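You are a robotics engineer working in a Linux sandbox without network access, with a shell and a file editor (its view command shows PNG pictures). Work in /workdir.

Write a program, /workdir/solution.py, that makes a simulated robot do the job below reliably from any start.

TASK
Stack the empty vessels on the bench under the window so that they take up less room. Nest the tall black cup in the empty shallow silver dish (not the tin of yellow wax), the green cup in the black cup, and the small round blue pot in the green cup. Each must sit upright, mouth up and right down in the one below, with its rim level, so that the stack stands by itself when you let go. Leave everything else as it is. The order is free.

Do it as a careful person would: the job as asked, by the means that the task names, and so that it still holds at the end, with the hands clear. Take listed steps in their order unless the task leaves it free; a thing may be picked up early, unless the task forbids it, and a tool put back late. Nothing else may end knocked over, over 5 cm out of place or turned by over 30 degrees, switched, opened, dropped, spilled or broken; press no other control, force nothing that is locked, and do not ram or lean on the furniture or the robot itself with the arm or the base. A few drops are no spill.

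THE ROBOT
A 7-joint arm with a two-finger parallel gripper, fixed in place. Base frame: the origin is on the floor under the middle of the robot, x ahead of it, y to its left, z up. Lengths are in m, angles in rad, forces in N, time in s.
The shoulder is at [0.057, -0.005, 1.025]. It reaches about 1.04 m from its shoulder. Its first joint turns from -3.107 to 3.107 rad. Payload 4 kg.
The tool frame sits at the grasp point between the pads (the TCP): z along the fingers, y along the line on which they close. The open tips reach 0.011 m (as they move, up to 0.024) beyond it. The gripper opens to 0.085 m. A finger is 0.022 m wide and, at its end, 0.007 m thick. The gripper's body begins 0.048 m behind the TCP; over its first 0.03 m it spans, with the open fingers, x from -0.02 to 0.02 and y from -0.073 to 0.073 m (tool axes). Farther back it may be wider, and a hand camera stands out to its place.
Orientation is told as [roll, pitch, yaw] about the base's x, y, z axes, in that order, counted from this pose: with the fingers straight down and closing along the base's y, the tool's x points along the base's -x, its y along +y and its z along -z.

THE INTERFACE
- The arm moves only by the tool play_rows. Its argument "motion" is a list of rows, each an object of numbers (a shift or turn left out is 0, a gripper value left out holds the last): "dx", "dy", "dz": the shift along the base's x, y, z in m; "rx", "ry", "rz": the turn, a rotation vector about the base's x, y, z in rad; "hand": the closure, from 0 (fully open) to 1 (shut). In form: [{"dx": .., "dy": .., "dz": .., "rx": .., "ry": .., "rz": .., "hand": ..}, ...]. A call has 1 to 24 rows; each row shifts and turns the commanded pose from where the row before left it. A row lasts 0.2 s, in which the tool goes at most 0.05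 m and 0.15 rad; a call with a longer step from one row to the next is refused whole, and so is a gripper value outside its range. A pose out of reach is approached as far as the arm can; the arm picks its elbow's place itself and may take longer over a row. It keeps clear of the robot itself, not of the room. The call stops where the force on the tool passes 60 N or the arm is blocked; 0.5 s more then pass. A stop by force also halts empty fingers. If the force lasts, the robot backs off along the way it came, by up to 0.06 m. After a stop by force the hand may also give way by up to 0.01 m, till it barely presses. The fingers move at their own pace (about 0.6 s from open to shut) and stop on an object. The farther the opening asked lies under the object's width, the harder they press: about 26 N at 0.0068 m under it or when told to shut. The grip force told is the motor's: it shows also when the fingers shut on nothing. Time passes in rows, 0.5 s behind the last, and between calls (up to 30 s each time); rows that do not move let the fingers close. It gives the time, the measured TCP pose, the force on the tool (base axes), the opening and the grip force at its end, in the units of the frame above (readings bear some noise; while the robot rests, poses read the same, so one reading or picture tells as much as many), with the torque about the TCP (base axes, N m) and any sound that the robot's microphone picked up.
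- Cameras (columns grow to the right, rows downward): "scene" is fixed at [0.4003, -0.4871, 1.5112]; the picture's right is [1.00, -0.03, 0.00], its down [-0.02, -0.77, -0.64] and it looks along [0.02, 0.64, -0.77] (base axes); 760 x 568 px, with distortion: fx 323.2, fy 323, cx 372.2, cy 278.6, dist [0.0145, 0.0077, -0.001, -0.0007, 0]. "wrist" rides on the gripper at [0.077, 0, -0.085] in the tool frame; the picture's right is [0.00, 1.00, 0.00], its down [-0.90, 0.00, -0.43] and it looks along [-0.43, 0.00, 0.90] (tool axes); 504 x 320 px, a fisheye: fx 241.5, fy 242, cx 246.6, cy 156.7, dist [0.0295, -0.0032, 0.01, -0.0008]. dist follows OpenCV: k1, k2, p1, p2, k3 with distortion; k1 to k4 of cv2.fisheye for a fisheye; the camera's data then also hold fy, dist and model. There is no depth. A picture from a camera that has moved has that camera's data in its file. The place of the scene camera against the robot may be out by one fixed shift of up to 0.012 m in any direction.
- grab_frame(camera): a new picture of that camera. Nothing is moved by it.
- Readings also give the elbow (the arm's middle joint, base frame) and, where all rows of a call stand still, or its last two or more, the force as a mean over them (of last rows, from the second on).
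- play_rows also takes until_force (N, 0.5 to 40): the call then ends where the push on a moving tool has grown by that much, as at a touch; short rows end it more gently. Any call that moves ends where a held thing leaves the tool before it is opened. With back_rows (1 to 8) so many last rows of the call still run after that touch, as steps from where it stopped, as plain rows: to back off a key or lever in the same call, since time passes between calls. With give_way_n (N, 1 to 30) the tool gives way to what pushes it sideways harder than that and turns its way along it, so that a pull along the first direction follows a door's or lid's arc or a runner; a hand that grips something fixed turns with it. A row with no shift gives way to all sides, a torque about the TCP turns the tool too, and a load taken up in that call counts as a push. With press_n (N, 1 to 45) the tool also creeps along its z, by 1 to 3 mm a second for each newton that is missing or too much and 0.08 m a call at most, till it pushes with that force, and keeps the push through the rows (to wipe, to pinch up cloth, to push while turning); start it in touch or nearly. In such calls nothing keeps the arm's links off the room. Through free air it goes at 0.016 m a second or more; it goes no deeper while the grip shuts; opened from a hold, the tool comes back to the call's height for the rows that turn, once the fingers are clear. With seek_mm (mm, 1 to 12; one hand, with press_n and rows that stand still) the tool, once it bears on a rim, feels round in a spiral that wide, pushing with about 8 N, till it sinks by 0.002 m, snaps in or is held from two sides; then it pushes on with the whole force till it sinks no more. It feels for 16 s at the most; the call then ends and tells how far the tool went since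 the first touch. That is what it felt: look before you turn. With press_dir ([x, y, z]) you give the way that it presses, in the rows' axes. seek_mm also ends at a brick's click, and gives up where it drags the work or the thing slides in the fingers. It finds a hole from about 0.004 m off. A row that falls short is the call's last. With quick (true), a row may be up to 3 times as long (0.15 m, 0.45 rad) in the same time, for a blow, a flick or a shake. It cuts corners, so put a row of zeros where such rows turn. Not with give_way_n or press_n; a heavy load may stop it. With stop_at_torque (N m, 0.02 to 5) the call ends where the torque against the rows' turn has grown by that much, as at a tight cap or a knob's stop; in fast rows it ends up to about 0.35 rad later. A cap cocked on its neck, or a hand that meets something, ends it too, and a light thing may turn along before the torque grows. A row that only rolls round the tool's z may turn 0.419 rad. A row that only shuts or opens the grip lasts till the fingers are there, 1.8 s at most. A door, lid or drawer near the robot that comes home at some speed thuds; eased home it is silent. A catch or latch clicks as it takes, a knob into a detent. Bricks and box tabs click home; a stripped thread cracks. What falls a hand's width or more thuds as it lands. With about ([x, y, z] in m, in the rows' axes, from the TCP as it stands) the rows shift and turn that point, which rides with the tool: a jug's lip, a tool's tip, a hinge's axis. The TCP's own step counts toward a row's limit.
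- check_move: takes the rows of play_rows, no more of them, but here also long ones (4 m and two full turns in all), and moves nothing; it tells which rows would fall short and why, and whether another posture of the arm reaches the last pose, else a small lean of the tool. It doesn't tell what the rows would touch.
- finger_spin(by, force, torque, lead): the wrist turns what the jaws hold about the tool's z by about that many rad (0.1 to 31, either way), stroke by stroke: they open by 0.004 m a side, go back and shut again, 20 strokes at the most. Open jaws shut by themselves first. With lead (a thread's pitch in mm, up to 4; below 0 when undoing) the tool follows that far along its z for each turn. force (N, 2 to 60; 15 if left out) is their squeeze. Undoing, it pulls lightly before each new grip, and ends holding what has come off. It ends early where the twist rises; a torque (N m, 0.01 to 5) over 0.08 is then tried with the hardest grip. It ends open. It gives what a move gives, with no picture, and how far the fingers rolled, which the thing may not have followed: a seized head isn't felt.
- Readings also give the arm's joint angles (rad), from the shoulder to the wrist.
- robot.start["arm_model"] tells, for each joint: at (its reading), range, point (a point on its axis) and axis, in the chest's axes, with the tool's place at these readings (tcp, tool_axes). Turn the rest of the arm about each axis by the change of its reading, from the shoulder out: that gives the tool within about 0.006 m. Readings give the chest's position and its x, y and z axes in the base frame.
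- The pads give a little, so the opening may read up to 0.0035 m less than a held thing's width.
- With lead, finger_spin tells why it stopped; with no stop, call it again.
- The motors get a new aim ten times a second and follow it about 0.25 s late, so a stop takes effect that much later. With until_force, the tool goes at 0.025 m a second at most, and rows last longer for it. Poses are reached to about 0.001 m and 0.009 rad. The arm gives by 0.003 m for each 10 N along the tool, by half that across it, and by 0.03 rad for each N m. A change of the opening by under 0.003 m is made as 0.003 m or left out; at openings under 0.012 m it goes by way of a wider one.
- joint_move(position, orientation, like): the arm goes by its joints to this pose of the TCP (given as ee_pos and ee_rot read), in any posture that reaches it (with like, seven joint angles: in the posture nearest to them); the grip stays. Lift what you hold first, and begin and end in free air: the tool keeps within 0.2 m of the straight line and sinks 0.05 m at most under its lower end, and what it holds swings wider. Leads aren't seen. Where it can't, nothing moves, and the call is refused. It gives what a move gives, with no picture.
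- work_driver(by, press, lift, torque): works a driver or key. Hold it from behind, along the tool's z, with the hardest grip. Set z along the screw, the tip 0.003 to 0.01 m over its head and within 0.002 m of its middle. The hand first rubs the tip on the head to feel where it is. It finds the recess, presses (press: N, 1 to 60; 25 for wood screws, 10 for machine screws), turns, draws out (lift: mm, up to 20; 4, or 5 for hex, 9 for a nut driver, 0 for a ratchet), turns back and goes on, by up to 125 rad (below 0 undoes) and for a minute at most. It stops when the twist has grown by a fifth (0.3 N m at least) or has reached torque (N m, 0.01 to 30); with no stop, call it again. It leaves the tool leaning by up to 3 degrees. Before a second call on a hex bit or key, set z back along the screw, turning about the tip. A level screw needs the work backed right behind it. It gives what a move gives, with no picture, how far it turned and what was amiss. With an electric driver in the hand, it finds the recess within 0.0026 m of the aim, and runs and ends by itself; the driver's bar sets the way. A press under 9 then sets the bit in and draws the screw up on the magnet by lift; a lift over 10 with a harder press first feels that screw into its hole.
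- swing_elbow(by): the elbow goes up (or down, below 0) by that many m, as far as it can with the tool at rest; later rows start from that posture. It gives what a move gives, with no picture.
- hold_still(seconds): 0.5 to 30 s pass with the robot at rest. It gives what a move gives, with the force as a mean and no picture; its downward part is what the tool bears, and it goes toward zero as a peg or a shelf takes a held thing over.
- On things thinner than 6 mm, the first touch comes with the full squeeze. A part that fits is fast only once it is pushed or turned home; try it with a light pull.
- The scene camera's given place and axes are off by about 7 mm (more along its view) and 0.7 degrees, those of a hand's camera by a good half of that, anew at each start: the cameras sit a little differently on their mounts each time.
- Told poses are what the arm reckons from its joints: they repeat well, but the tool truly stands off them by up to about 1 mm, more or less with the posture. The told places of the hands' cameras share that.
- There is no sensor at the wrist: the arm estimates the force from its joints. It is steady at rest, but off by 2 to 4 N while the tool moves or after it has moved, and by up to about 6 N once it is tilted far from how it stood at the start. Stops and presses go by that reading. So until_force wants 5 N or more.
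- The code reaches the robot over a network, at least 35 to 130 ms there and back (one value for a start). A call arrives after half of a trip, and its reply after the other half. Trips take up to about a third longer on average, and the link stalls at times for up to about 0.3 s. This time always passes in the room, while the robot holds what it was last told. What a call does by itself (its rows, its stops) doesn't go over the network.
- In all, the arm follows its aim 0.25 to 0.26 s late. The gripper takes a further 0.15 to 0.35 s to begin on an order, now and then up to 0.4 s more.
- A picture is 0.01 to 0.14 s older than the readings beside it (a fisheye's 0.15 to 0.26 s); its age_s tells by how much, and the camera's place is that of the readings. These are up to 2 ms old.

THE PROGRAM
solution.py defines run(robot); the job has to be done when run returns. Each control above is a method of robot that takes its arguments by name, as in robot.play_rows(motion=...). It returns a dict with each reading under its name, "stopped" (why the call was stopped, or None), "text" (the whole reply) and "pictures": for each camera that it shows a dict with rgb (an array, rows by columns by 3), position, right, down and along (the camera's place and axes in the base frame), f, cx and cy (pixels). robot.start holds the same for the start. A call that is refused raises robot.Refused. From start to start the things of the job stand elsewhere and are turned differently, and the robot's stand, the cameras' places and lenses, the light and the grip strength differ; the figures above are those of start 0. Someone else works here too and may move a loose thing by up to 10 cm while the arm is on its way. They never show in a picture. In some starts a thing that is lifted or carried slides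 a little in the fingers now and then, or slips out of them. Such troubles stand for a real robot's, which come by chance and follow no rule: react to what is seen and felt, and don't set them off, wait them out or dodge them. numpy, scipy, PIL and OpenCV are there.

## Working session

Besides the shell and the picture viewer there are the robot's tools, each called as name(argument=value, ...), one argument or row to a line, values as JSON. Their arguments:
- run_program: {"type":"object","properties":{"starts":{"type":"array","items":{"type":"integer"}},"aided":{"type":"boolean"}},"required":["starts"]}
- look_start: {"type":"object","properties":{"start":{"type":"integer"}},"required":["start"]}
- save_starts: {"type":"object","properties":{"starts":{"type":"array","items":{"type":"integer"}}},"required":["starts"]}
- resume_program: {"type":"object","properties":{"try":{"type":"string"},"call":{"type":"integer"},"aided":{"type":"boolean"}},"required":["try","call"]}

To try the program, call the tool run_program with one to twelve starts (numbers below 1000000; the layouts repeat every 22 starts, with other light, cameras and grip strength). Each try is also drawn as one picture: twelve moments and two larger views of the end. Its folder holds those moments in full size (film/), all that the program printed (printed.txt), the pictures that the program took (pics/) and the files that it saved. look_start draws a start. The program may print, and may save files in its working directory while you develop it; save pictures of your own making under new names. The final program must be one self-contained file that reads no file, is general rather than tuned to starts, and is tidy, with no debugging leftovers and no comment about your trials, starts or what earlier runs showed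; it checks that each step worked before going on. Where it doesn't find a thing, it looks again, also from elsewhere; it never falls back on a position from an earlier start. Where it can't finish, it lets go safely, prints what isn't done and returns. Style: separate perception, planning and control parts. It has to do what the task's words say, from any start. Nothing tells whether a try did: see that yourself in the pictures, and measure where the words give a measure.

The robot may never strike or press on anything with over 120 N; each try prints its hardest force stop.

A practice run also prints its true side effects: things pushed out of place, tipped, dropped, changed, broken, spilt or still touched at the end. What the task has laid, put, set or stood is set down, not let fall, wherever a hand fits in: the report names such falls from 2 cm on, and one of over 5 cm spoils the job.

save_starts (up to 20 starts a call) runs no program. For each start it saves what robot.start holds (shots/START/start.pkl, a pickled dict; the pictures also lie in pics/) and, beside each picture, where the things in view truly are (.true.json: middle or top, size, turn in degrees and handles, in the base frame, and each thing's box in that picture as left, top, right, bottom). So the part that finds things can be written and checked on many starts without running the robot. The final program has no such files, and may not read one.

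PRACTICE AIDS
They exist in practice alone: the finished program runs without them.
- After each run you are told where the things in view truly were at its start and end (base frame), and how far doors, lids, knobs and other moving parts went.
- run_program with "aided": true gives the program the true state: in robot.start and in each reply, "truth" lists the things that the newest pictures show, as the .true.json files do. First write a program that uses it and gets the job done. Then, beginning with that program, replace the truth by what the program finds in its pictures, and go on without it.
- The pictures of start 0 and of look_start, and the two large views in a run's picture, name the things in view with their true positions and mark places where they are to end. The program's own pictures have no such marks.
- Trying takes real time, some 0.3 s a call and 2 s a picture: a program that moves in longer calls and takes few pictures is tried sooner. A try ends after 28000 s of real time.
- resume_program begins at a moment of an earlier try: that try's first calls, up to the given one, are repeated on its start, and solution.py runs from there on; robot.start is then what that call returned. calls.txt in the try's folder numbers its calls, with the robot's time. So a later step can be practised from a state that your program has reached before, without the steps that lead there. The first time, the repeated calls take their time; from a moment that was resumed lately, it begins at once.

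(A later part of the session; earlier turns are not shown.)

run_program(
  starts=[6000,6001,6002,6003,6004,6005,6006,6007,6008,6009,6010,6011],
)

```text
start 6000: the program ran to its end; ended at 116 s after 84 calls; force stops 0; side effects: none; picture: runs/066_start6000/film.png
truly, at the start (base frame, m): mixing cup middle [0.416, 0.446, 0.955], turned 173.0 degrees; hard oil dish middle [0.361, 0.061, 0.918], turned -40.0 degrees; plaster cup middle [0.374, -0.193, 0.945], turned 56.0 degrees; back box middle [0.322, -0.368, 0.923], turned 4.0 degrees; mixer paddle middle [0.58, 0.25, 1.172], turned to 0.0 degrees (shut 0.0, open 360.0); filler mixer head middle [0.609, 0.25, 1.394], slid to 0.0 (shut 0.0, open 0.17); filler mixer speed dial middle [0.67, 0.172, 0.98], turned to 0.0 degrees (shut 0.0, open 150.0)
truly, at the end (base frame, m): mixing cup middle [0.358, 0.057, 0.959], turned -143.0 degrees; hard oil dish middle [0.36, 0.06, 0.918], turned -39.0 degrees; plaster cup middle [0.358, 0.058, 0.969], turned 114.0 degrees; back box middle [0.359, 0.061, 0.951], turned 72.0 degrees; mixer paddle middle [0.58, 0.25, 1.172], turned to 0.0 degrees (shut 0.0, open 360.0); filler mixer speed dial middle [0.67, 0.172, 0.98], turned to 0.0 degrees (shut 0.0, open 150.0); oil brush middle [0.59, -0.19, 0.908], turned -86.0 degrees; open wax tin middle [0.75, -0.081, 0.914], turned -90.0 degrees
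truly, parts that move: mixer paddle turns from 0 (shut) to 360 (open) degrees: 0 at the start, 0 to 0 on the way, 0 at the end; filler mixer head slides from 0 (shut) to 170 (open) mm: 0 at the start, 0 to 0 on the way, 0 at the end; filler mixer speed dial turns from 0 (shut) to 150 (open) degrees: 0 at the start, 0 to 0 on the way, 0 at the end; paint shaker timer dial turns from 0 (shut) to 120 (open) degrees: 0 at the start, 0 to 0 on the way, 0 at the end; paint shaker stop button slides from 0 (shut) to 3 (open) mm: -0 at the start, -0 to -0 on the way, -0 at the end; paint shaker start button slides from 0 (shut) to 3 (open) mm: -0 at the start, -0 to -0 on the way, -0 at the end; paint shaker door turns from 0 (shut) to 110 (open) degrees: 0 at the start, 0 to 0 on the way, 0 at the end; glass cleaner spray trigger turns from 0 (shut) to 20 (open) degrees: -0 at the start, -0 to -0 on the way, -0 at the end
Done: the black cup in the silver dish.
Done: the green cup in the black cup.
Done: the blue pot in the green cup.

start 6001: the program ran to its end; ended at 132 s after 104 calls; force stops 0; side effects: none; picture: runs/066_start6001/film.png
truly, at the start (base frame, m): mixing cup middle [0.278, 0.291, 0.955], turned 137.0 degrees; hard oil dish middle [0.429, 0.445, 0.918], turned 175.0 degrees; plaster cup middle [0.473, 0.175, 0.945], turned -168.0 degrees; back box middle [0.614, 0.094, 0.923], turned 54.0 degrees; mixer paddle middle [0.304, 0.587, 1.172], turned to 0.0 degrees (shut 0.0, open 360.0); filler mixer head middle [0.325, 0.608, 1.394], slid to 0.0 (shut 0.0, open 0.17); filler mixer speed dial middle [0.423, 0.595, 0.98], turned to 0.0 degrees (shut 0.0, open 150.0)
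truly, at the end (base frame, m): mixing cup middle [0.428, 0.446, 0.959], turned 151.0 degrees; hard oil dish middle [0.43, 0.446, 0.918], turned 175.0 degrees; plaster cup middle [0.428, 0.446, 0.969], turned -132.0 degrees; back box middle [0.426, 0.448, 0.951], turned 109.0 degrees; mixer paddle middle [0.304, 0.587, 1.172], turned to 0.0 degrees (shut 0.0, open 360.0); oil brush middle [0.622, 0.283, 0.908], turned -41.0 degrees; filler mixer speed dial middle [0.423, 0.595, 0.98], turned to 0.0 degrees (shut 0.0, open 150.0)
truly, parts that move: mixer paddle turns from 0 (shut) to 360 (open) degrees: 0 at the start, 0 to 0 on the way, 0 at the end; filler mixer head slides from 0 (shut) to 170 (open) mm: 0 at the start, 0 to 0 on the way, 0 at the end; filler mixer speed dial turns from 0 (shut) to 150 (open) degrees: 0 at the start, 0 to 0 on the way, 0 at the end
Trying again: the fingers met the rim of the black cup.
Trying again: stopped in row 4: the held thing left the tool; the commanded pose is now the measured one.
Done: the black cup in the silver dish.
Done: the green cup in the black cup.
Done: the blue pot in the green cup.

start 6002: the program ran to its end; ended at 124 s after 76 calls; force stops 0; side effects: none; picture: runs/066_start6002/film.png
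truly, at the start (base frame, m): mixing cup middle [0.458, 0.201, 0.955], turned -84.0 degrees; hard oil dish middle [0.526, 0.036, 0.918], turned 63.0 degrees; plaster cup middle [0.55, -0.199, 0.945], turned 50.0 degrees; back box middle [0.555, -0.348, 0.923], turned 80.0 degrees; mixer paddle middle [0.68, 0.25, 1.172], turned to 0.0 degrees (shut 0.0, open 360.0); filler mixer head middle [0.709, 0.25, 1.394], slid to 0.0 (shut 0.0, open 0.17); filler mixer speed dial middle [0.77, 0.172, 0.98], turned to 0.0 degrees (shut 0.0, open 150.0)
truly, at the end (base frame, m): mixing cup middle [0.524, 0.032, 0.959], turned -94.0 degrees; hard oil dish middle [0.525, 0.035, 0.918], turned 63.0 degrees; plaster cup middle [0.524, 0.032, 0.969], turned 86.0 degrees; back box middle [0.528, 0.031, 0.951], turned 126.0 degrees; mixer paddle middle [0.68, 0.25, 1.172], turned to 0.0 degrees (shut 0.0, open 360.0); oil brush middle [0.69, -0.19, 0.908], turned -86.0 degrees
truly, parts that move: mixer paddle turns from 0 (shut) to 360 (open) degrees: 0 at the start, 0 to 0 on the way, 0 at the end; filler mixer head slides from 0 (shut) to 170 (open) mm: 0 at the start, 0 to 0 on the way, 0 at the end; filler mixer speed dial turns from 0 (shut) to 150 (open) degrees: 0 at the start, 0 to 0 on the way, 0 at the end; glass cleaner spray trigger turns from 0 (shut) to 20 (open) degrees: -0 at the start, -0 to -0 on the way, -0 at the end
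Done: the black cup in the silver dish.
Done: the green cup in the black cup.
Done: the blue pot in the green cup.

start 6003: the program ran to its end; ended at 129 s after 96 calls; force stops 0; side effects: none; picture: runs/066_start6003/film.png
truly, at the start (base frame, m): mixing cup middle [0.349, 0.297, 0.955], turned -139.0 degrees; hard oil dish middle [0.493, 0.044, 0.918], turned -41.0 degrees; plaster cup middle [0.455, -0.161, 0.945], turned 111.0 degrees; back box middle [0.342, -0.294, 0.923], turned 162.0 degrees; mixer paddle middle [0.58, 0.25, 1.172], turned to 0.0 degrees (shut 0.0, open 360.0); filler mixer head middle [0.609, 0.25, 1.394], slid to 0.0 (shut 0.0, open 0.17); filler mixer speed dial middle [0.67, 0.172, 0.98], turned to 0.0 degrees (shut 0.0, open 150.0)
truly, at the end (base frame, m): mixing cup middle [0.492, 0.045, 0.959], turned 57.0 degrees; hard oil dish middle [0.493, 0.045, 0.918], turned -41.0 degrees; plaster cup middle [0.492, 0.045, 0.969], turned 160.0 degrees; back box middle [0.492, 0.05, 0.951], turned -144.0 degrees; mixer paddle middle [0.58, 0.25, 1.172], turned to 0.0 degrees (shut 0.0, open 360.0); oil brush middle [0.59, -0.19, 0.908], turned -86.0 degrees; filler mixer speed dial middle [0.67, 0.172, 0.98], turned to 0.0 degrees (shut 0.0, open 150.0); open wax tin middle [0.75, -0.135, 0.914], turned -90.0 degrees
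truly, parts that move: mixer paddle turns from 0 (shut) to 360 (open) degrees: 0 at the start, 0 to 0 on the way, 0 at the end; filler mixer head slides from 0 (shut) to 170 (open) mm: 0 at the start, 0 to 0 on the way, 0 at the end; filler mixer speed dial turns from 0 (shut) to 150 (open) degrees: 0 at the start, 0 to 0 on the way, 0 at the end; paint shaker stop button slides from 0 (shut) to 3 (open) mm: -0 at the start, -0 to -0 on the way, -0 at the end; paint shaker timer dial turns from 0 (shut) to 120 (open) degrees: 0 at the start, 0 to 0 on the way, 0 at the end
Trying again: the black cup slid to the finger tips.
Done: the black cup in the silver dish.
Done: the green cup in the black cup.
Done: the blue pot in the green cup.

start 6004: the program ran to its end; ended at 118 s after 78 calls; force stops 0; side effects: none; picture: runs/066_start6004/film.png
truly, at the start (base frame, m): mixing cup middle [0.107, 0.576, 0.955], turned -70.0 degrees; hard oil dish middle [0.269, 0.392, 0.918], turned -90.0 degrees; plaster cup middle [0.458, 0.332, 0.945], turned -113.0 degrees; back box middle [0.6, 0.141, 0.923], turned 172.0 degrees; oil brush middle [0.587, 0.389, 0.908], turned -41.0 degrees; wax sponge middle [0.742, 0.233, 0.916]
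truly, at the end (base frame, m): mixing cup middle [0.268, 0.394, 0.959], turned -37.0 degrees; hard oil dish middle [0.269, 0.393, 0.918], turned -90.0 degrees; plaster cup middle [0.268, 0.394, 0.969], turned -89.0 degrees; back box middle [0.269, 0.397, 0.951], turned -126.0 degrees; oil brush middle [0.587, 0.389, 0.908], turned -41.0 degrees; mixer paddle middle [0.269, 0.693, 1.172], turned to 0.0 degrees (shut 0.0, open 360.0)
truly, parts that move: mixer paddle turns from 0 (shut) to 360 (open) degrees: 0 at the start, 0 to 0 on the way, 0 at the end; filler mixer speed dial turns from 0 (shut) to 150 (open) degrees: 0 at the start, 0 to 0 on the way, 0 at the end; filler mixer head slides from 0 (shut) to 170 (open) mm: 0 at the start, 0 to 0 on the way, 0 at the end; paint shaker stop button slides from 0 (shut) to 3 (open) mm: -0 at the start, -0 to -0 on the way, -0 at the end; glass cleaner spray trigger turns from 0 (shut) to 20 (open) degrees: -0 at the start, -0 to -0 on the way, -0 at the end
Done: the black cup in the silver dish.
Done: the green cup in the black cup.
Done: the blue pot in the green cup.

start 6005: the program ran to its end; ended at 117 s after 86 calls; force stops 0; side effects: none; picture: runs/066_start6005/film.png
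truly, at the start (base frame, m): mixing cup middle [0.146, 0.495, 0.955], turned 107.0 degrees; hard oil dish middle [0.372, 0.354, 0.918], turned -124.0 degrees; plaster cup middle [0.446, 0.214, 0.945], turned 92.0 degrees; back box middle [0.646, -0.003, 0.923], turned 123.0 degrees
truly, at the end (base frame, m): mixing cup middle [0.372, 0.354, 0.959], turned 106.0 degrees; hard oil dish middle [0.372, 0.354, 0.918], turned -125.0 degrees; plaster cup middle [0.372, 0.354, 0.969], turned 131.0 degrees; back box middle [0.372, 0.355, 0.951], turned 111.0 degrees; mixer paddle middle [0.339, 0.622, 1.172], turned to 0.0 degrees (shut 0.0, open 360.0); oil brush middle [0.658, 0.318, 0.908], turned -41.0 degrees
truly, parts that move: mixer paddle turns from 0 (shut) to 360 (open) degrees: 0 at the start, 0 to 0 on the way, 0 at the end; filler mixer head slides from 0 (shut) to 170 (open) mm: 0 at the start, 0 to 0 on the way, 0 at the end; filler mixer speed dial turns from 0 (shut) to 150 (open) degrees: 0 at the start, 0 to 0 on the way, 0 at the end; paint shaker stop button slides from 0 (shut) to 3 (open) mm: -0 at the start, -0 to -0 on the way, -0 at the end; paint shaker timer dial turns from 0 (shut) to 120 (open) degrees: 0 at the start, 0 to 0 on the way, 0 at the end; paint shaker start button slides from 0 (shut) to 3 (open) mm: -0 at the start, -0 to -0 on the way, -0 at the end; glass cleaner spray trigger turns from 0 (shut) to 20 (open) degrees: -0 at the start, -0 to -0 on the way, -0 at the end
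Done: the black cup in the silver dish.
Done: the green cup in the black cup.
Done: the blue pot in the green cup.

start 6006: the program ran to its end; ended at 106 s after 74 calls; force stops 0; side effects: none; picture: runs/066_start6006/film.png
truly, at the start (base frame, m): mixing cup middle [0.403, 0.228, 0.955], turned -121.0 degrees; hard oil dish middle [0.527, -0.022, 0.918], turned 0.0 degrees; plaster cup middle [0.412, -0.215, 0.945], turned -74.0 degrees; back box middle [0.375, -0.348, 0.923], turned -123.0 degrees; mixer paddle middle [0.63, 0.2, 1.172], turned to 0.0 degrees (shut 0.0, open 360.0); filler mixer head middle [0.659, 0.2, 1.394], slid to 0.0 (shut 0.0, open 0.17); filler mixer speed dial middle [0.72, 0.122, 0.98], turned to 0.0 degrees (shut 0.0, open 150.0)
truly, at the end (base frame, m): mixing cup middle [0.525, -0.022, 0.959], turned -132.0 degrees; hard oil dish middle [0.527, -0.023, 0.918], turned 1.0 degrees; plaster cup middle [0.525, -0.022, 0.969], turned -55.0 degrees; back box middle [0.523, -0.021, 0.951], turned -138.0 degrees; mixer paddle middle [0.63, 0.2, 1.172], turned to 0.0 degrees (shut 0.0, open 360.0); oil brush middle [0.64, -0.24, 0.908], turned -86.0 degrees; filler mixer speed dial middle [0.72, 0.122, 0.98], turned to 0.0 degrees (shut 0.0, open 150.0)
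truly, parts that move: mixer paddle turns from 0 (shut) to 360 (open) degrees: 0 at the start, 0 to 0 on the way, 0 at the end; filler mixer head slides from 0 (shut) to 170 (open) mm: 0 at the start, 0 to 0 on the way, 0 at the end; filler mixer speed dial turns from 0 (shut) to 150 (open) degrees: 0 at the start, 0 to 0 on the way, 0 at the end; paint shaker stop button slides from 0 (shut) to 3 (open) mm: -0 at the start, -0 to -0 on the way, -0 at the end
Done: the black cup in the silver dish.
Done: the green cup in the black cup.
Done: the blue pot in the green cup.

start 6007: the program ran to its end; ended at 131 s after 102 calls; force stops 0; side effects: none; picture: runs/066_start6007/film.png
truly, at the start (base frame, m): mixing cup middle [0.31, 0.424, 0.955], turned -114.0 degrees; hard oil dish middle [0.247, 0.279, 0.918], turned -46.0 degrees; plaster cup middle [0.433, 0.127, 0.945], turned -121.0 degrees; back box middle [0.585, -0.018, 0.923], turned -47.0 degrees; mixer paddle middle [0.198, 0.622, 1.172], turned to 0.0 degrees (shut 0.0, open 360.0); filler mixer head middle [0.219, 0.643, 1.394], slid to 0.0 (shut 0.0, open 0.17); filler mixer speed dial middle [0.317, 0.631, 0.98], turned to 0.0 degrees (shut 0.0, open 150.0)
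truly, at the end (base frame, m): mixing cup middle [0.243, 0.274, 0.959], turned -109.0 degrees; hard oil dish middle [0.243, 0.276, 0.918], turned -45.0 degrees; plaster cup middle [0.243, 0.275, 0.969], turned -58.0 degrees; back box middle [0.241, 0.276, 0.951], turned 4.0 degrees; oil brush middle [0.516, 0.318, 0.908], turned -41.0 degrees; mixer paddle middle [0.198, 0.622, 1.172], turned to 0.0 degrees (shut 0.0, open 360.0); filler mixer speed dial middle [0.317, 0.631, 0.98], turned to 0.0 degrees (shut 0.0, open 150.0)
truly, parts that move: mixer paddle turns from 0 (shut) to 360 (open) degrees: 0 at the start, 0 to 0 on the way, 0 at the end; filler mixer head slides from 0 (shut) to 170 (open) mm: 0 at the start, 0 to 0 on the way, 0 at the end; filler mixer speed dial turns from 0 (shut) to 150 (open) degrees: 0 at the start, 0 to 0 on the way, 0 at the end; glass cleaner spray trigger turns from 0 (shut) to 20 (open) degrees: -0 at the start, -0 to -0 on the way, -0 at the end
Trying again: stopped in row 14: the held thing left the tool; the commanded pose is now the measured one.
Done: the black cup in the silver dish.
Done: the green cup in the black cup.
Done: the blue pot in the green cup.

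start 6008: the program ran to its end; ended at 105 s after 84 calls; force stops 0; side effects: none; picture: runs/066_start6008/film.png
truly, at the start (base frame, m): mixing cup middle [0.359, 0.295, 0.955], turned 42.0 degrees; hard oil dish middle [0.467, 0.404, 0.918], turned -31.0 degrees; plaster cup middle [0.67, 0.116, 0.945], turned 40.0 degrees; back box middle [0.689, -0.028, 0.923], turned 105.0 degrees
truly, at the end (base frame, m): mixing cup middle [0.47, 0.402, 0.959], turned 44.0 degrees; hard oil dish middle [0.468, 0.404, 0.918], turned -30.0 degrees; plaster cup middle [0.47, 0.402, 0.969], turned 70.0 degrees; back box middle [0.47, 0.405, 0.951], turned 155.0 degrees; oil brush middle [0.658, 0.318, 0.908], turned -41.0 degrees; mixer paddle middle [0.339, 0.622, 1.172], turned to 0.0 degrees (shut 0.0, open 360.0)
truly, parts that move: mixer paddle turns from 0 (shut) to 360 (open) degrees: 0 at the start, 0 to 0 on the way, 0 at the end; filler mixer speed dial turns from 0 (shut) to 150 (open) degrees: 0 at the start, 0 to 0 on the way, 0 at the end; glass cleaner spray trigger turns from 0 (shut) to 20 (open) degrees: -0 at the start, -0 to -0 on the way, -0 at the end; filler mixer head slides from 0 (shut) to 170 (open) mm: 0 at the start, 0 to 0 on the way, 0 at the end
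Trying again: stopped in row 5: the held thing left the tool; the commanded pose is now the measured one.
Done: the black cup in the silver dish.
Done: the green cup in the black cup.
Done: the blue pot in the green cup.

start 6009: the program ran to its end; ended at 112 s after 84 calls; force stops 0; side effects: none; picture: runs/066_start6009/film.png
truly, at the start (base frame, m): mixing cup middle [0.421, 0.371, 0.955], turned 135.0 degrees; hard oil dish middle [0.384, 0.112, 0.918], turned 8.0 degrees; plaster cup middle [0.432, -0.053, 0.945], turned -73.0 degrees; back box middle [0.379, -0.276, 0.923], turned -153.0 degrees; oil brush middle [0.64, -0.14, 0.908], turned -86.0 degrees
truly, at the end (base frame, m): mixing cup middle [0.385, 0.11, 0.959], turned 155.0 degrees; hard oil dish middle [0.384, 0.112, 0.918], turned 8.0 degrees; plaster cup middle [0.385, 0.11, 0.969], turned -51.0 degrees; back box middle [0.383, 0.111, 0.951], turned -117.0 degrees; mixer paddle middle [0.63, 0.3, 1.172], turned to 0.0 degrees (shut 0.0, open 360.0); oil brush middle [0.64, -0.14, 0.908], turned -86.0 degrees; filler mixer speed dial middle [0.72, 0.222, 0.98], turned to 0.0 degrees (shut 0.0, open 150.0)
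truly, parts that move: mixer paddle turns from 0 (shut) to 360 (open) degrees: 0 at the start, 0 to 0 on the way, 0 at the end; filler mixer head slides from 0 (shut) to 170 (open) mm: 0 at the start, 0 to 0 on the way, 0 at the end; filler mixer speed dial turns from 0 (shut) to 150 (open) degrees: 0 at the start, 0 to 0 on the way, 0 at the end; paint shaker stop button slides from 0 (shut) to 3 (open) mm: -0 at the start, -0 to -0 on the way, -0 at the end; paint shaker start button slides from 0 (shut) to 3 (open) mm: -0 at the start, -0 to -0 on the way, -0 at the end; paint shaker timer dial turns from 0 (shut) to 120 (open) degrees: 0 at the start, 0 to 0 on the way, 0 at the end; glass cleaner spray trigger turns from 0 (shut) to 20 (open) degrees: -0 at the start, -0 to -0 on the way, -0 at the end
Trying again: the fingers missed the black cup.
Done: the black cup in the silver dish.
Done: the green cup in the black cup.
Done: the blue pot in the green cup.

start 6010: the program ran to its end; ended at 162 s after 130 calls; force stops 0; side effects: none; picture: runs/066_start6010/film.png
truly, at the start (base frame, m): mixing cup middle [0.061, 0.641, 0.955], turned 131.0 degrees; hard oil dish middle [0.354, 0.329, 0.918], turned 165.0 degrees; plaster cup middle [0.503, 0.243, 0.945], turned -47.0 degrees; back box middle [0.576, 0.071, 0.923], turned 60.0 degrees; mixer paddle middle [0.339, 0.622, 1.172], turned to 0.0 degrees (shut 0.0, open 360.0); filler mixer head middle [0.36, 0.643, 1.394], slid to 0.0 (shut 0.0, open 0.17)
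truly, at the end (base frame, m): mixing cup middle [0.358, 0.329, 0.959], turned 148.0 degrees; hard oil dish middle [0.356, 0.329, 0.918], turned 164.0 degrees; plaster cup middle [0.358, 0.329, 0.969], turned -32.0 degrees; back box middle [0.353, 0.333, 0.951], turned 45.0 degrees; mixer paddle middle [0.339, 0.622, 1.172], turned to 0.0 degrees (shut 0.0, open 360.0); oil brush middle [0.658, 0.318, 0.908], turned -41.0 degrees
truly, parts that move: mixer paddle turns from 0 (shut) to 360 (open) degrees: 0 at the start, 0 to 0 on the way, 0 at the end; filler mixer head slides from 0 (shut) to 170 (open) mm: 0 at the start, 0 to 0 on the way, 0 at the end; filler mixer speed dial turns from 0 (shut) to 150 (open) degrees: 0 at the start, 0 to 0 on the way, 0 at the end; paint shaker door turns from 0 (shut) to 110 (open) degrees: 0 at the start, 0 to 0 on the way, 0 at the end; paint shaker timer dial turns from 0 (shut) to 120 (open) degrees: 0 at the start, 0 to 0 on the way, 0 at the end; paint shaker stop button slides from 0 (shut) to 3 (open) mm: -0 at the start, -0 to -0 on the way, -0 at the end; paint shaker start button slides from 0 (shut) to 3 (open) mm: -0 at the start, -0 to -0 on the way, -0 at the end; glass cleaner spray trigger turns from 0 (shut) to 20 (open) degrees: -0 at the start, -0 to -0 on the way, -0 at the end
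Trying again: stopped in row 5: the held thing left the tool; the commanded pose is now the measured one.
Trying again: the blue pot slipped out.
Trying again: the blue pot hangs askew.
Trying again: stopped in row 5: the held thing left the tool; the commanded pose is now the measured one.
Done: the black cup in the silver dish.
Done: the green cup in the black cup.
Done: the blue pot in the green cup.

start 6011: the program ran to its end; ended at 111 s after 73 calls; force stops 0; side effects: none; picture: runs/066_start6011/film.png
truly, at the start (base frame, m): mixing cup middle [0.406, 0.197, 0.955], turned -31.0 degrees; hard oil dish middle [0.611, 0.111, 0.918], turned -6.0 degrees; plaster cup middle [0.475, -0.105, 0.945], turned 24.0 degrees; back box middle [0.438, -0.387, 0.923], turned -19.0 degrees; mixer paddle middle [0.63, 0.3, 1.172], turned to 0.0 degrees (shut 0.0, open 360.0); filler mixer head middle [0.659, 0.3, 1.394], slid to 0.0 (shut 0.0, open 0.17); filler mixer speed dial middle [0.72, 0.222, 0.98], turned to 0.0 degrees (shut 0.0, open 150.0)
truly, at the end (base frame, m): mixing cup middle [0.612, 0.109, 0.959], turned -49.0 degrees; hard oil dish middle [0.611, 0.111, 0.918], turned -6.0 degrees; plaster cup middle [0.612, 0.109, 0.969], turned 54.0 degrees; back box middle [0.613, 0.109, 0.951], turned 46.0 degrees; oil brush middle [0.64, -0.14, 0.908], turned -86.0 degrees; mixer paddle middle [0.63, 0.3, 1.172], turned to 0.0 degrees (shut 0.0, open 360.0); filler mixer speed dial middle [0.72, 0.222, 0.98], turned to 0.0 degrees (shut 0.0, open 150.0)
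truly, parts that move: mixer paddle turns from 0 (shut) to 360 (open) degrees: 0 at the start, 0 to 0 on the way, 0 at the end; filler mixer head slides from 0 (shut) to 170 (open) mm: 0 at the start, 0 to 0 on the way, 0 at the end; filler mixer speed dial turns from 0 (shut) to 150 (open) degrees: 0 at the start, 0 to 0 on the way, 0 at the end; glass cleaner spray trigger turns from 0 (shut) to 20 (open) degrees: -0 at the start, -0 to -0 on the way, -0 at the end
Done: the black cup in the silver dish.
Done: the green cup in the black cup.
Done: the blue pot in the green cup.
```

```bash
cd /workdir && sed -n 400,800p solution.py
```

```text
                                        - ndimage.distance_transform_edt(plate))

    def distance(self, points):
        """The level distance of points from the mixer's tall parts."""
        cells = (points[:, :2] - AREA[0]) / self.CELL
        return ndimage.map_coordinates(self.outside, cells.T[::-1], order=1, mode="nearest") + self.INSET


# -------------------------------------------------------------------------------------------- planning

FINGERS_DOWN = np.diag([-1.0, 1.0, -1.0])
RING, RING_Z = 0.31, 1.22       # the arc round the shoulder, clear of the bench's things, for looking round
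BEARINGS = (-0.9, 1.5)          # that arc's ends
FREE_BEARING = 1.15             # beyond it the arm is too near the robot's body to change its posture
CLUTTER_Z = BENCH_Z + 0.02      # the top of the flat things that lie about
WRIST_REACH = 0.72              # from the shoulder to the last of the hand's spheres
WRIST_ANGLES = np.linspace(-2.8, -0.5, 24)      # of the last joint; they keep the camera away from the mixer
SLANT = 0.95                    # how far the fingers may slant along a wall that they pinch
CROWDED = 40                    # the crowding at which the hand does not go to a fallen vessel
SAFE_SIDE = -1.2                # a vessel that slips falls towards the fingers: this way, from straight out,
                                # lies the free bench rather than its edge or the stack
HAND_SPHERES = np.array([       # x, y, z in tool axes, and radius: fingers, links, body, cameras, wrist
    (0, 0.022, 0.008, 0.015), (0, -0.022, 0.008, 0.015), (0, 0.04, -0.04, 0.03), (0, -0.04, -0.04, 0.03),
    (0, 0, -0.09, 0.05), (0.077, 0, -0.095, 0.03), (0.06, 0, -0.2, 0.05), (0, 0, -0.305, 0.05)])


@dataclass(frozen=True)
class Pose:
    """The tool pointing down, turned by yaw, leaning about its x as a tapered wall does, and pitched about its y."""
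    position: np.ndarray
    yaw: float
    lean: float = 0.0
    pitch: float = 0.0

    @property
    def angles(self):
        return self.yaw, self.lean, self.pitch

    @property
    def axes(self):
        return Rotation.from_euler("xyz", [-self.lean, self.pitch, self.yaw]).as_matrix() @ FINGERS_DOWN

    def at_height(self, z):
        return replace(self, position=at_height(self.position, z))

    def shifted(self, shift):
        return replace(self, position=self.position + shift)

    def to_tool(self, point):
        return (point - self.position) @ self.axes

    def bringing(self, hold):
        """Shifted so that a point, given in tool axes, takes the place of the TCP."""
        return self.shifted(-self.axes @ hold)

    def turned(self, angle, about):
        """Turned about the upright line through a point."""
        lever = Rotation.from_rotvec(angle * UP).apply(self.position - about)
        return replace(self, position=about + lever, yaw=self.yaw + angle)


@dataclass(frozen=True)
class Grip:
    """The tool's yaw, and which of the two walls on the fingers' line they take: +1 or -1 along the tool's y."""
    yaw: float
    wall: int

    @property
    def side(self):
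        """The direction from the vessel's middle to the fingers."""
        return self.wall * heading(self.yaw + math.pi / 2)


def yaw_for(point, wrist_angle):
    return bearing(point) + wrist_angle + math.pi


def yaw_along(point, direction):
    """The yaw that lays the tool's x along a line."""
    return yaw_for(point, (direction - bearing(point) + 3.0) % math.pi - 3.0)


def ring_pose(direction, z=RING_Z, wrist_angle=-math.pi / 2):
    position = at_height(SHOULDER, z) + RING * heading(direction)
    return Pose(position, yaw_for(position, wrist_angle))


def pinch_pose(vessel, rim, grip):
    """The pose with one finger on either side of the wall of a vessel whose rim's centre is given."""
    pose = Pose(rim, grip.yaw, grip.wall * vessel.taper)
    radius = vessel.radius - vessel.wall - vessel.taper * vessel.bite
    return pose.shifted(radius * grip.side - vessel.bite * UP - FINGER_TIP * pose.axes[:, 2])


def look_pose(vessel, rim, grip):
    """A pose over the pinch from which the hand's camera shows the whole rim."""
    return pinch_pose(vessel, rim, grip).at_height(max(rim[2] + 0.11, BENCH_Z + 0.18))


def crowding(pose, mixer, others):
    """Grows as the hand and forearm come too near to the mixer, to the other vessels or to full stretch."""
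    centres = pose.position + HAND_SPHERES[:, :3] @ pose.axes.T
    stretch = max(np.linalg.norm(centres[-1] - SHOULDER) - WRIST_REACH, 0)
    forearm = centres[-1] - np.outer([0.08, 0.16], heading(bearing(centres[-1])))
    centres, radii = np.vstack([centres, forearm]), np.append(HAND_SPHERES[:, 3], [0.05, 0.05])
    lacking = [0.05 + radii - mixer.distance(centres)]
    for vessel, rim in others.items():
        gap = np.hypot(np.maximum(apart(centres, rim) - vessel.radius, 0), np.maximum(centres[:, 2] - rim[2], 0))
        lacking.append(0.02 + radii - gap)
    return float(np.sum((np.maximum(lacking, 0) / 0.01) ** 2) + (stretch / 0.003) ** 2)


def best_grip(vessel, rim, wall, mixer, others, lugs=None, failed=()):
    """The (cost, grip) with most room for the hand, on the safe side, off the lugs and unlike those that failed."""
    others = {v: r for v, r in others.items() if apart(r, rim) > 0.04}
    options = []
    for wrist_angle in WRIST_ANGLES:
        grip = Grip(yaw_for(rim, wrist_angle), wall)
        cost = (crowding(pinch_pose(vessel, rim, grip), mixer, others)
                + crowding(look_pose(vessel, rim + 0.01 * UP, grip), mixer, {})
                + 2 - 2 * grip.side @ heading(bearing(rim) + SAFE_SIDE)
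                + 2 * sum(grip.side @ other.side > 0.92 for other in failed))
        if lugs is not None and abs(grip.side @ heading(lugs)) > math.cos(0.85):
            cost += 100
        options.append((cost, grip))
    return min(options, key=lambda option: option[0])


def swing(start, goal, tuck):
    """Poses along a swing round the shoulder, drawn in by tuck on the way."""
    ends = [(apart(p.position, SHOULDER), bearing(p.position), p.position[2], *p.angles) for p in (start, goal)]
    poses = []
    for share in np.linspace(0, 1, 30):
        reach, direction, z, *angles = np.array(ends).T @ [1 - share, share]
        reach = max(reach - tuck * math.sin(math.pi * share) ** 0.6, min(reach, RING - 0.02))
        poses.append(Pose(at_height(SHOULDER, z) + reach * heading(direction), *angles))
    return poses


def clear_height(pose, others, load):
    """The lowest height of the TCP at which the hand and its load pass over what is below or near them."""
    parts = [(sphere[:3], sphere[3], sphere[3]) for sphere in HAND_SPHERES]
    if load:
        vessel, hold = load
        parts.append((hold, vessel.radius, vessel.height))
    heights = []
    for place, radius, hang in parts:
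        offset = pose.axes @ place
        tops = [rim[2] for v, rim in others.items() if apart(pose.position + offset, rim) < radius + v.radius + 0.04]
        heights.append(max([CLUTTER_Z, *tops]) + 0.02 + hang - offset[2])
    return max(heights)


def route(start, goal, mixer, others, load=None):
    """The shortest way round the mixer, no higher than it has to be, so that nothing can fall far.

    The load is the held vessel with the centre of its rim in tool axes.
    """
    def lengths(poses):
        positions = np.array([p.position for p in poses])
        return np.append(0, np.cumsum(apart(positions[1:], positions[:-1])))

    def cost(poses):
        return np.mean([crowding(p, mixer, {}) for p in poses]) + 5 * lengths(poses)[-1]

    way = min((swing(start, goal, tuck) for tuck in np.arange(0, 0.2, 0.015)), key=cost)
    lowest = min(start.position[2], goal.position[2])
    needs = np.array([max(clear_height(p, others, load), lowest) for p in way])
    needs[[0, -1]] = np.maximum(needs[[0, -1]], [start.position[2], goal.position[2]])
    along = lengths(way)
    heights = (needs - 2.5 * np.abs(along[:, None] - along)).max(1)
    return [p.at_height(z) for p, z in zip(way, heights)] + [goal]


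def within_reach(pose):
    """The pose, drawn in towards the shoulder as far as the arm needs."""
    wrist = pose.position + pose.axes @ HAND_SPHERES[-1, :3]
    excess = apart(wrist, SHOULDER) - math.sqrt(WRIST_REACH ** 2 - (wrist[2] - SHOULDER[2]) ** 2)
    return pose.shifted(-max(excess, 0) * heading(bearing(wrist)))


def overhead_pose(point):
    """A pose from which the hand's camera looks down on a point, past the fingers."""
    yaw = yaw_for(point, -math.pi / 2)
    return within_reach(Pose(point + 0.15 * UP + 0.035 * heading(yaw), yaw))


def over_foot(vessel, lying):
    """The pose in which the parted finger tips straddle a lying vessel beside its foot, and its lowest edge."""
    along = heading(lying.direction)
    pivot = at_height(lying.middle - (vessel.height / 2 - vessel.taper * vessel.foot_radius) * along, BENCH_Z)
    position = pivot + 0.006 * along + (2 * vessel.foot_radius + 0.014) * UP
    return Pose(position, yaw_along(pivot, lying.direction)), pivot


def tipping_arc(pose, pivot, along):
    """Poses that roll a lying vessel, on which the finger tips bear, over the lowest edge of its foot."""
    corner = 0.011 * along - 0.021 * UP     # where they touch it, from the TCP
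    lever, axis = pose.position + corner - pivot, np.cross(along, UP)
    return [replace(pose, position=pivot + Rotation.from_rotvec(angle * axis).apply(lever) - corner)
            for angle in np.linspace(0.1, 1.0, 10)]


def side_pinches(vessel, fallen, mixer, others):
    """Poses that pinch a fallen vessel where its wall is upright, pitched only as needed; the roomiest come first."""
    poses = []
    for yaw, wall in itertools.product([yaw_along(fallen.rim, fallen.direction), *yaw_for(fallen.rim, WRIST_ANGLES)],
                                       (1, -1)):
        forward, sideways, _ = fallen.tilt * heading(fallen.direction - yaw)
        if abs(sideways) < 0.08:
            plain = pinch_pose(vessel, fallen.rim - 0.004 * UP, Grip(yaw, wall))
            pose = Pose(fallen.rim, yaw, plain.lean, forward - np.clip(forward, -SLANT, SLANT))
            poses.append(pose.bringing(plain.to_tool(fallen.rim)))
    poses.sort(key=lambda pose: crowding(pose, mixer, others))
    return [pose for pose in poses if crowding(pose, mixer, others) <= CROWDED]


def righting_pose(fallen, pinch, rim, mixer, others):
    """The pose with most room that holds a vessel so pinched upright, with its rim at a place."""
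    pitch = pinch.pitch - fallen.tilt * math.cos(fallen.direction - pinch.yaw)
    poses = {angle: Pose(rim, yaw_for(rim, angle), pinch.lean, pitch).bringing(pinch.to_tool(fallen.rim))
             for angle in WRIST_ANGLES}
    return poses[min(poses, key=lambda angle: crowding(poses[angle], mixer, others) + abs(angle + math.pi / 2))]


# --------------------------------------------------------------------------------------------- control

OPENING = 0.03          # wide enough to straddle a wall, narrow enough to enter the pot
STRADDLE = 0.05         # the opening at which the finger tips keep a lying cup from rolling aside
CLEAR, SURE, FALLEN, FAINT, LIKELY = 0.75, 0.66, 0.6, 0.5, 0.33     # scores of rims and outlines
WITHIN = 0.03           # rims that are seen closer together than this are one over the other
NUDGES = 0.006 * np.array([(0, 0, 0), (0, 1, 0), (0, -1, 0), (1, 0, 0), (-1, 0, 0)])    # to the aim, in tool axes
ROUNDS = 20


class Setback(Exception):
    """A step went wrong in a way that trying it again may mend."""


class Stuck(Exception):
    """The job can't go on."""


def as_row(shift, turn):
    return dict(zip(("dx", "dy", "dz", "rx", "ry", "rz"), map(float, [*shift, *turn])))


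class Arm:
    """Moves the tool through poses and keeps the newest reading."""

    def __init__(self, robot):
        self.robot, self.reading = robot, robot.start

    @property
    def position(self):
        return np.array(self.reading["ee_pos"], float)

    @property
    def axes(self):
        return Rotation.from_euler("xyz", self.reading["ee_rot"]).as_matrix() @ FINGERS_DOWN

    @property
    def opening(self):
        return self.reading["finger_gap"]

    @property
    def wrist_angle(self):
        return self.reading["joint angles"][6]

    @property
    def pose(self):
        """The present pose, with the yaw counted on as the last joint has turned."""
        roll, pitch, yaw = self.reading["ee_rot"]
        expected = yaw_for(self.position, self.wrist_angle)
        return Pose(self.position, expected + math.remainder(yaw - expected, 2 * math.pi), -roll, pitch)

    @property
    def pinching(self):
        return 0.0012 < self.opening < 0.013

    def follow(self, poses, step=0.035, opening=None, slack=0.08, **guards):
        """Goes through the poses at an even pace, to within the slack; gives why it was stopped, or None."""
        knots = np.array([[*p.position, *p.angles] for p in [self.pose, *poses]])
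        changes = np.diff(knots, axis=0)
        effort = np.maximum(np.linalg.norm(changes[:, :3], axis=1) / step,
                            np.linalg.norm(changes[:, 3:], axis=1) / 0.125)
        progress = np.append(0, np.cumsum(effort + 1e-9))
        marks = np.linspace(0, progress[-1], math.ceil(progress[-1]) + 1)[1:]
        aims = np.array([np.interp(marks, progress, column) for column in knots.T]).T
        position, axes = self.position, self.axes
        for first in range(0, len(aims), 24):
            rows = []
            for aim in aims[first:first + 24]:
                pose = Pose(aim[:3], *aim[3:])
                turn = Rotation.from_matrix(pose.axes @ axes.T).as_rotvec()
                turn *= min(1.0, 0.149 / (np.linalg.norm(turn) + 1e-9))
                row = as_row(pose.position - position, turn)
                rows.append(row if opening is None else {**row, "hand": 1 - opening / 0.085})
                position, axes = pose.position, Rotation.from_rotvec(turn).as_matrix() @ axes
            self.reading = self.robot.play_rows(motion=rows, **guards)
            if self.reading["stopped"]:
                break
            if np.linalg.norm(self.position - position) > slack:
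                raise Setback("the arm fell short")
        return self.reading["stopped"]

    def move(self, poses, **options):
        """Goes through free air."""
        stopped = self.follow(poses, **options)
        if stopped:
            raise Setback(stopped)

    def feel(self, pose):
        """Goes slowly towards a pose; tells whether something was touched on the way."""
        return self.follow([pose], step=0.008, slack=0.008, until_force=6) is not None

    def reaches(self, goals):
        """Whether the arm could swing from one goal to the next."""
        poses = [self.pose]
        for goal in goals:
            poses += swing(poses[-1], goal, 0.0)[5::6]
        rows = [as_row(b.position - a.position, Rotation.from_matrix(b.axes @ a.axes.T).as_rotvec())
                for a, b in zip(poses, poses[1:])]
        return "every row is in reach" in self.robot.check_move(motion=rows)["text"]

    def go_by_joints(self, pose):
        """Goes to a pose on the ring, into the posture with least twist in the upper arm, if the arm can."""
        direction = bearing(pose.position)
        with contextlib.suppress(self.robot.Refused):
            self.reading = self.robot.joint_move(
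                position=pose.position.tolist(), orientation=[0.0, 0.0, math.remainder(pose.yaw, 2 * math.pi)],
                like=[direction, 0.0, 0.0, 1.3, 0.0, 1.84, pose.yaw - direction - math.pi])

    def untwist(self):
        """Takes the twist out of the upper arm, so that no joint runs into its limit."""
        if abs(self.reading["joint angles"][2]) > 0.4:
            self.go_by_joints(self.pose)

    def bear(self, force):
        """Presses along the fingers on what they touch."""
        self.reading = self.robot.play_rows(motion=[{}] * 4, press_n=force)

    def grip(self, opening):
        self.reading = self.robot.play_rows(motion=[{"hand": 1 - opening / 0.085}])
        if abs(self.opening - opening) > (0.013 if opening == 0 else 0.004):
            self.wait(0.6)

    def wait(self, seconds):
        self.reading = self.robot.hold_still(seconds=seconds)

    def picture(self, camera):
        return self.robot.grab_frame(camera=camera)["pictures"][camera]


class Job:
    """Looks, picks, places and checks, and keeps what is known of the bench."""

    def __init__(self, robot):
        self.arm = Arm(robot)
        self.mixer = MixerMap()
        self.stack = [DISH]         # what is nested so far, from the bottom
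        self.rims = {}              # vessel: the centre of its rim, as last seen
        self.measured = {}          # vessel: the close picture that gave its rim, while that still holds
        self.height_errors = []     # how much too high the hand's camera has seen standing rims
        self.cast = None            # that camera's tint, from its first picture
        self.tried = []             # the grips tried since one last held
        self.homes = {}             # vessel: where its rim was when it was first picked
        self.astray = 0             # the tries left at righting a vessel that has slipped out near the stack
        self.held = None            # the vessel in the fingers
        self.hold = None            # the centre of its rim, in tool axes
        self.put_back = None        # the pose that sets it down again
        self.wall = None            # which wall was pinched

    # Looking

    @property
    def height_error(self):
        return float(np.median(self.height_errors)) if self.height_errors else 0.0

    @property
    def held_rim(self):
        return self.arm.position + self.arm.axes @ self.hold

    def view(self):
        """A new picture from the hand's camera."""
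        arm = self.arm
        view = View(arm.picture("wrist"), (arm.position, arm.axes, arm.opening), self.height_error)
        if self.cast is None:
            self.cast = view.colour_cast()
        view.cast = self.cast
        return view

    def heights(self, vessel):
        """The heights at which the vessel's rim may be: where it was last seen or left, or on the bench."""
        last = self.rims[vessel][2] if vessel in self.rims else vessel.standing
        return [last, vessel.standing] if last > vessel.standing + 0.008 else [last]

    def survey(self, wanted, misses=()):
        """Finds vessels roughly: where the fixed camera suggests, or else along the whole bench.

        Misses are places where a close look has shown nothing; they count for less.
```

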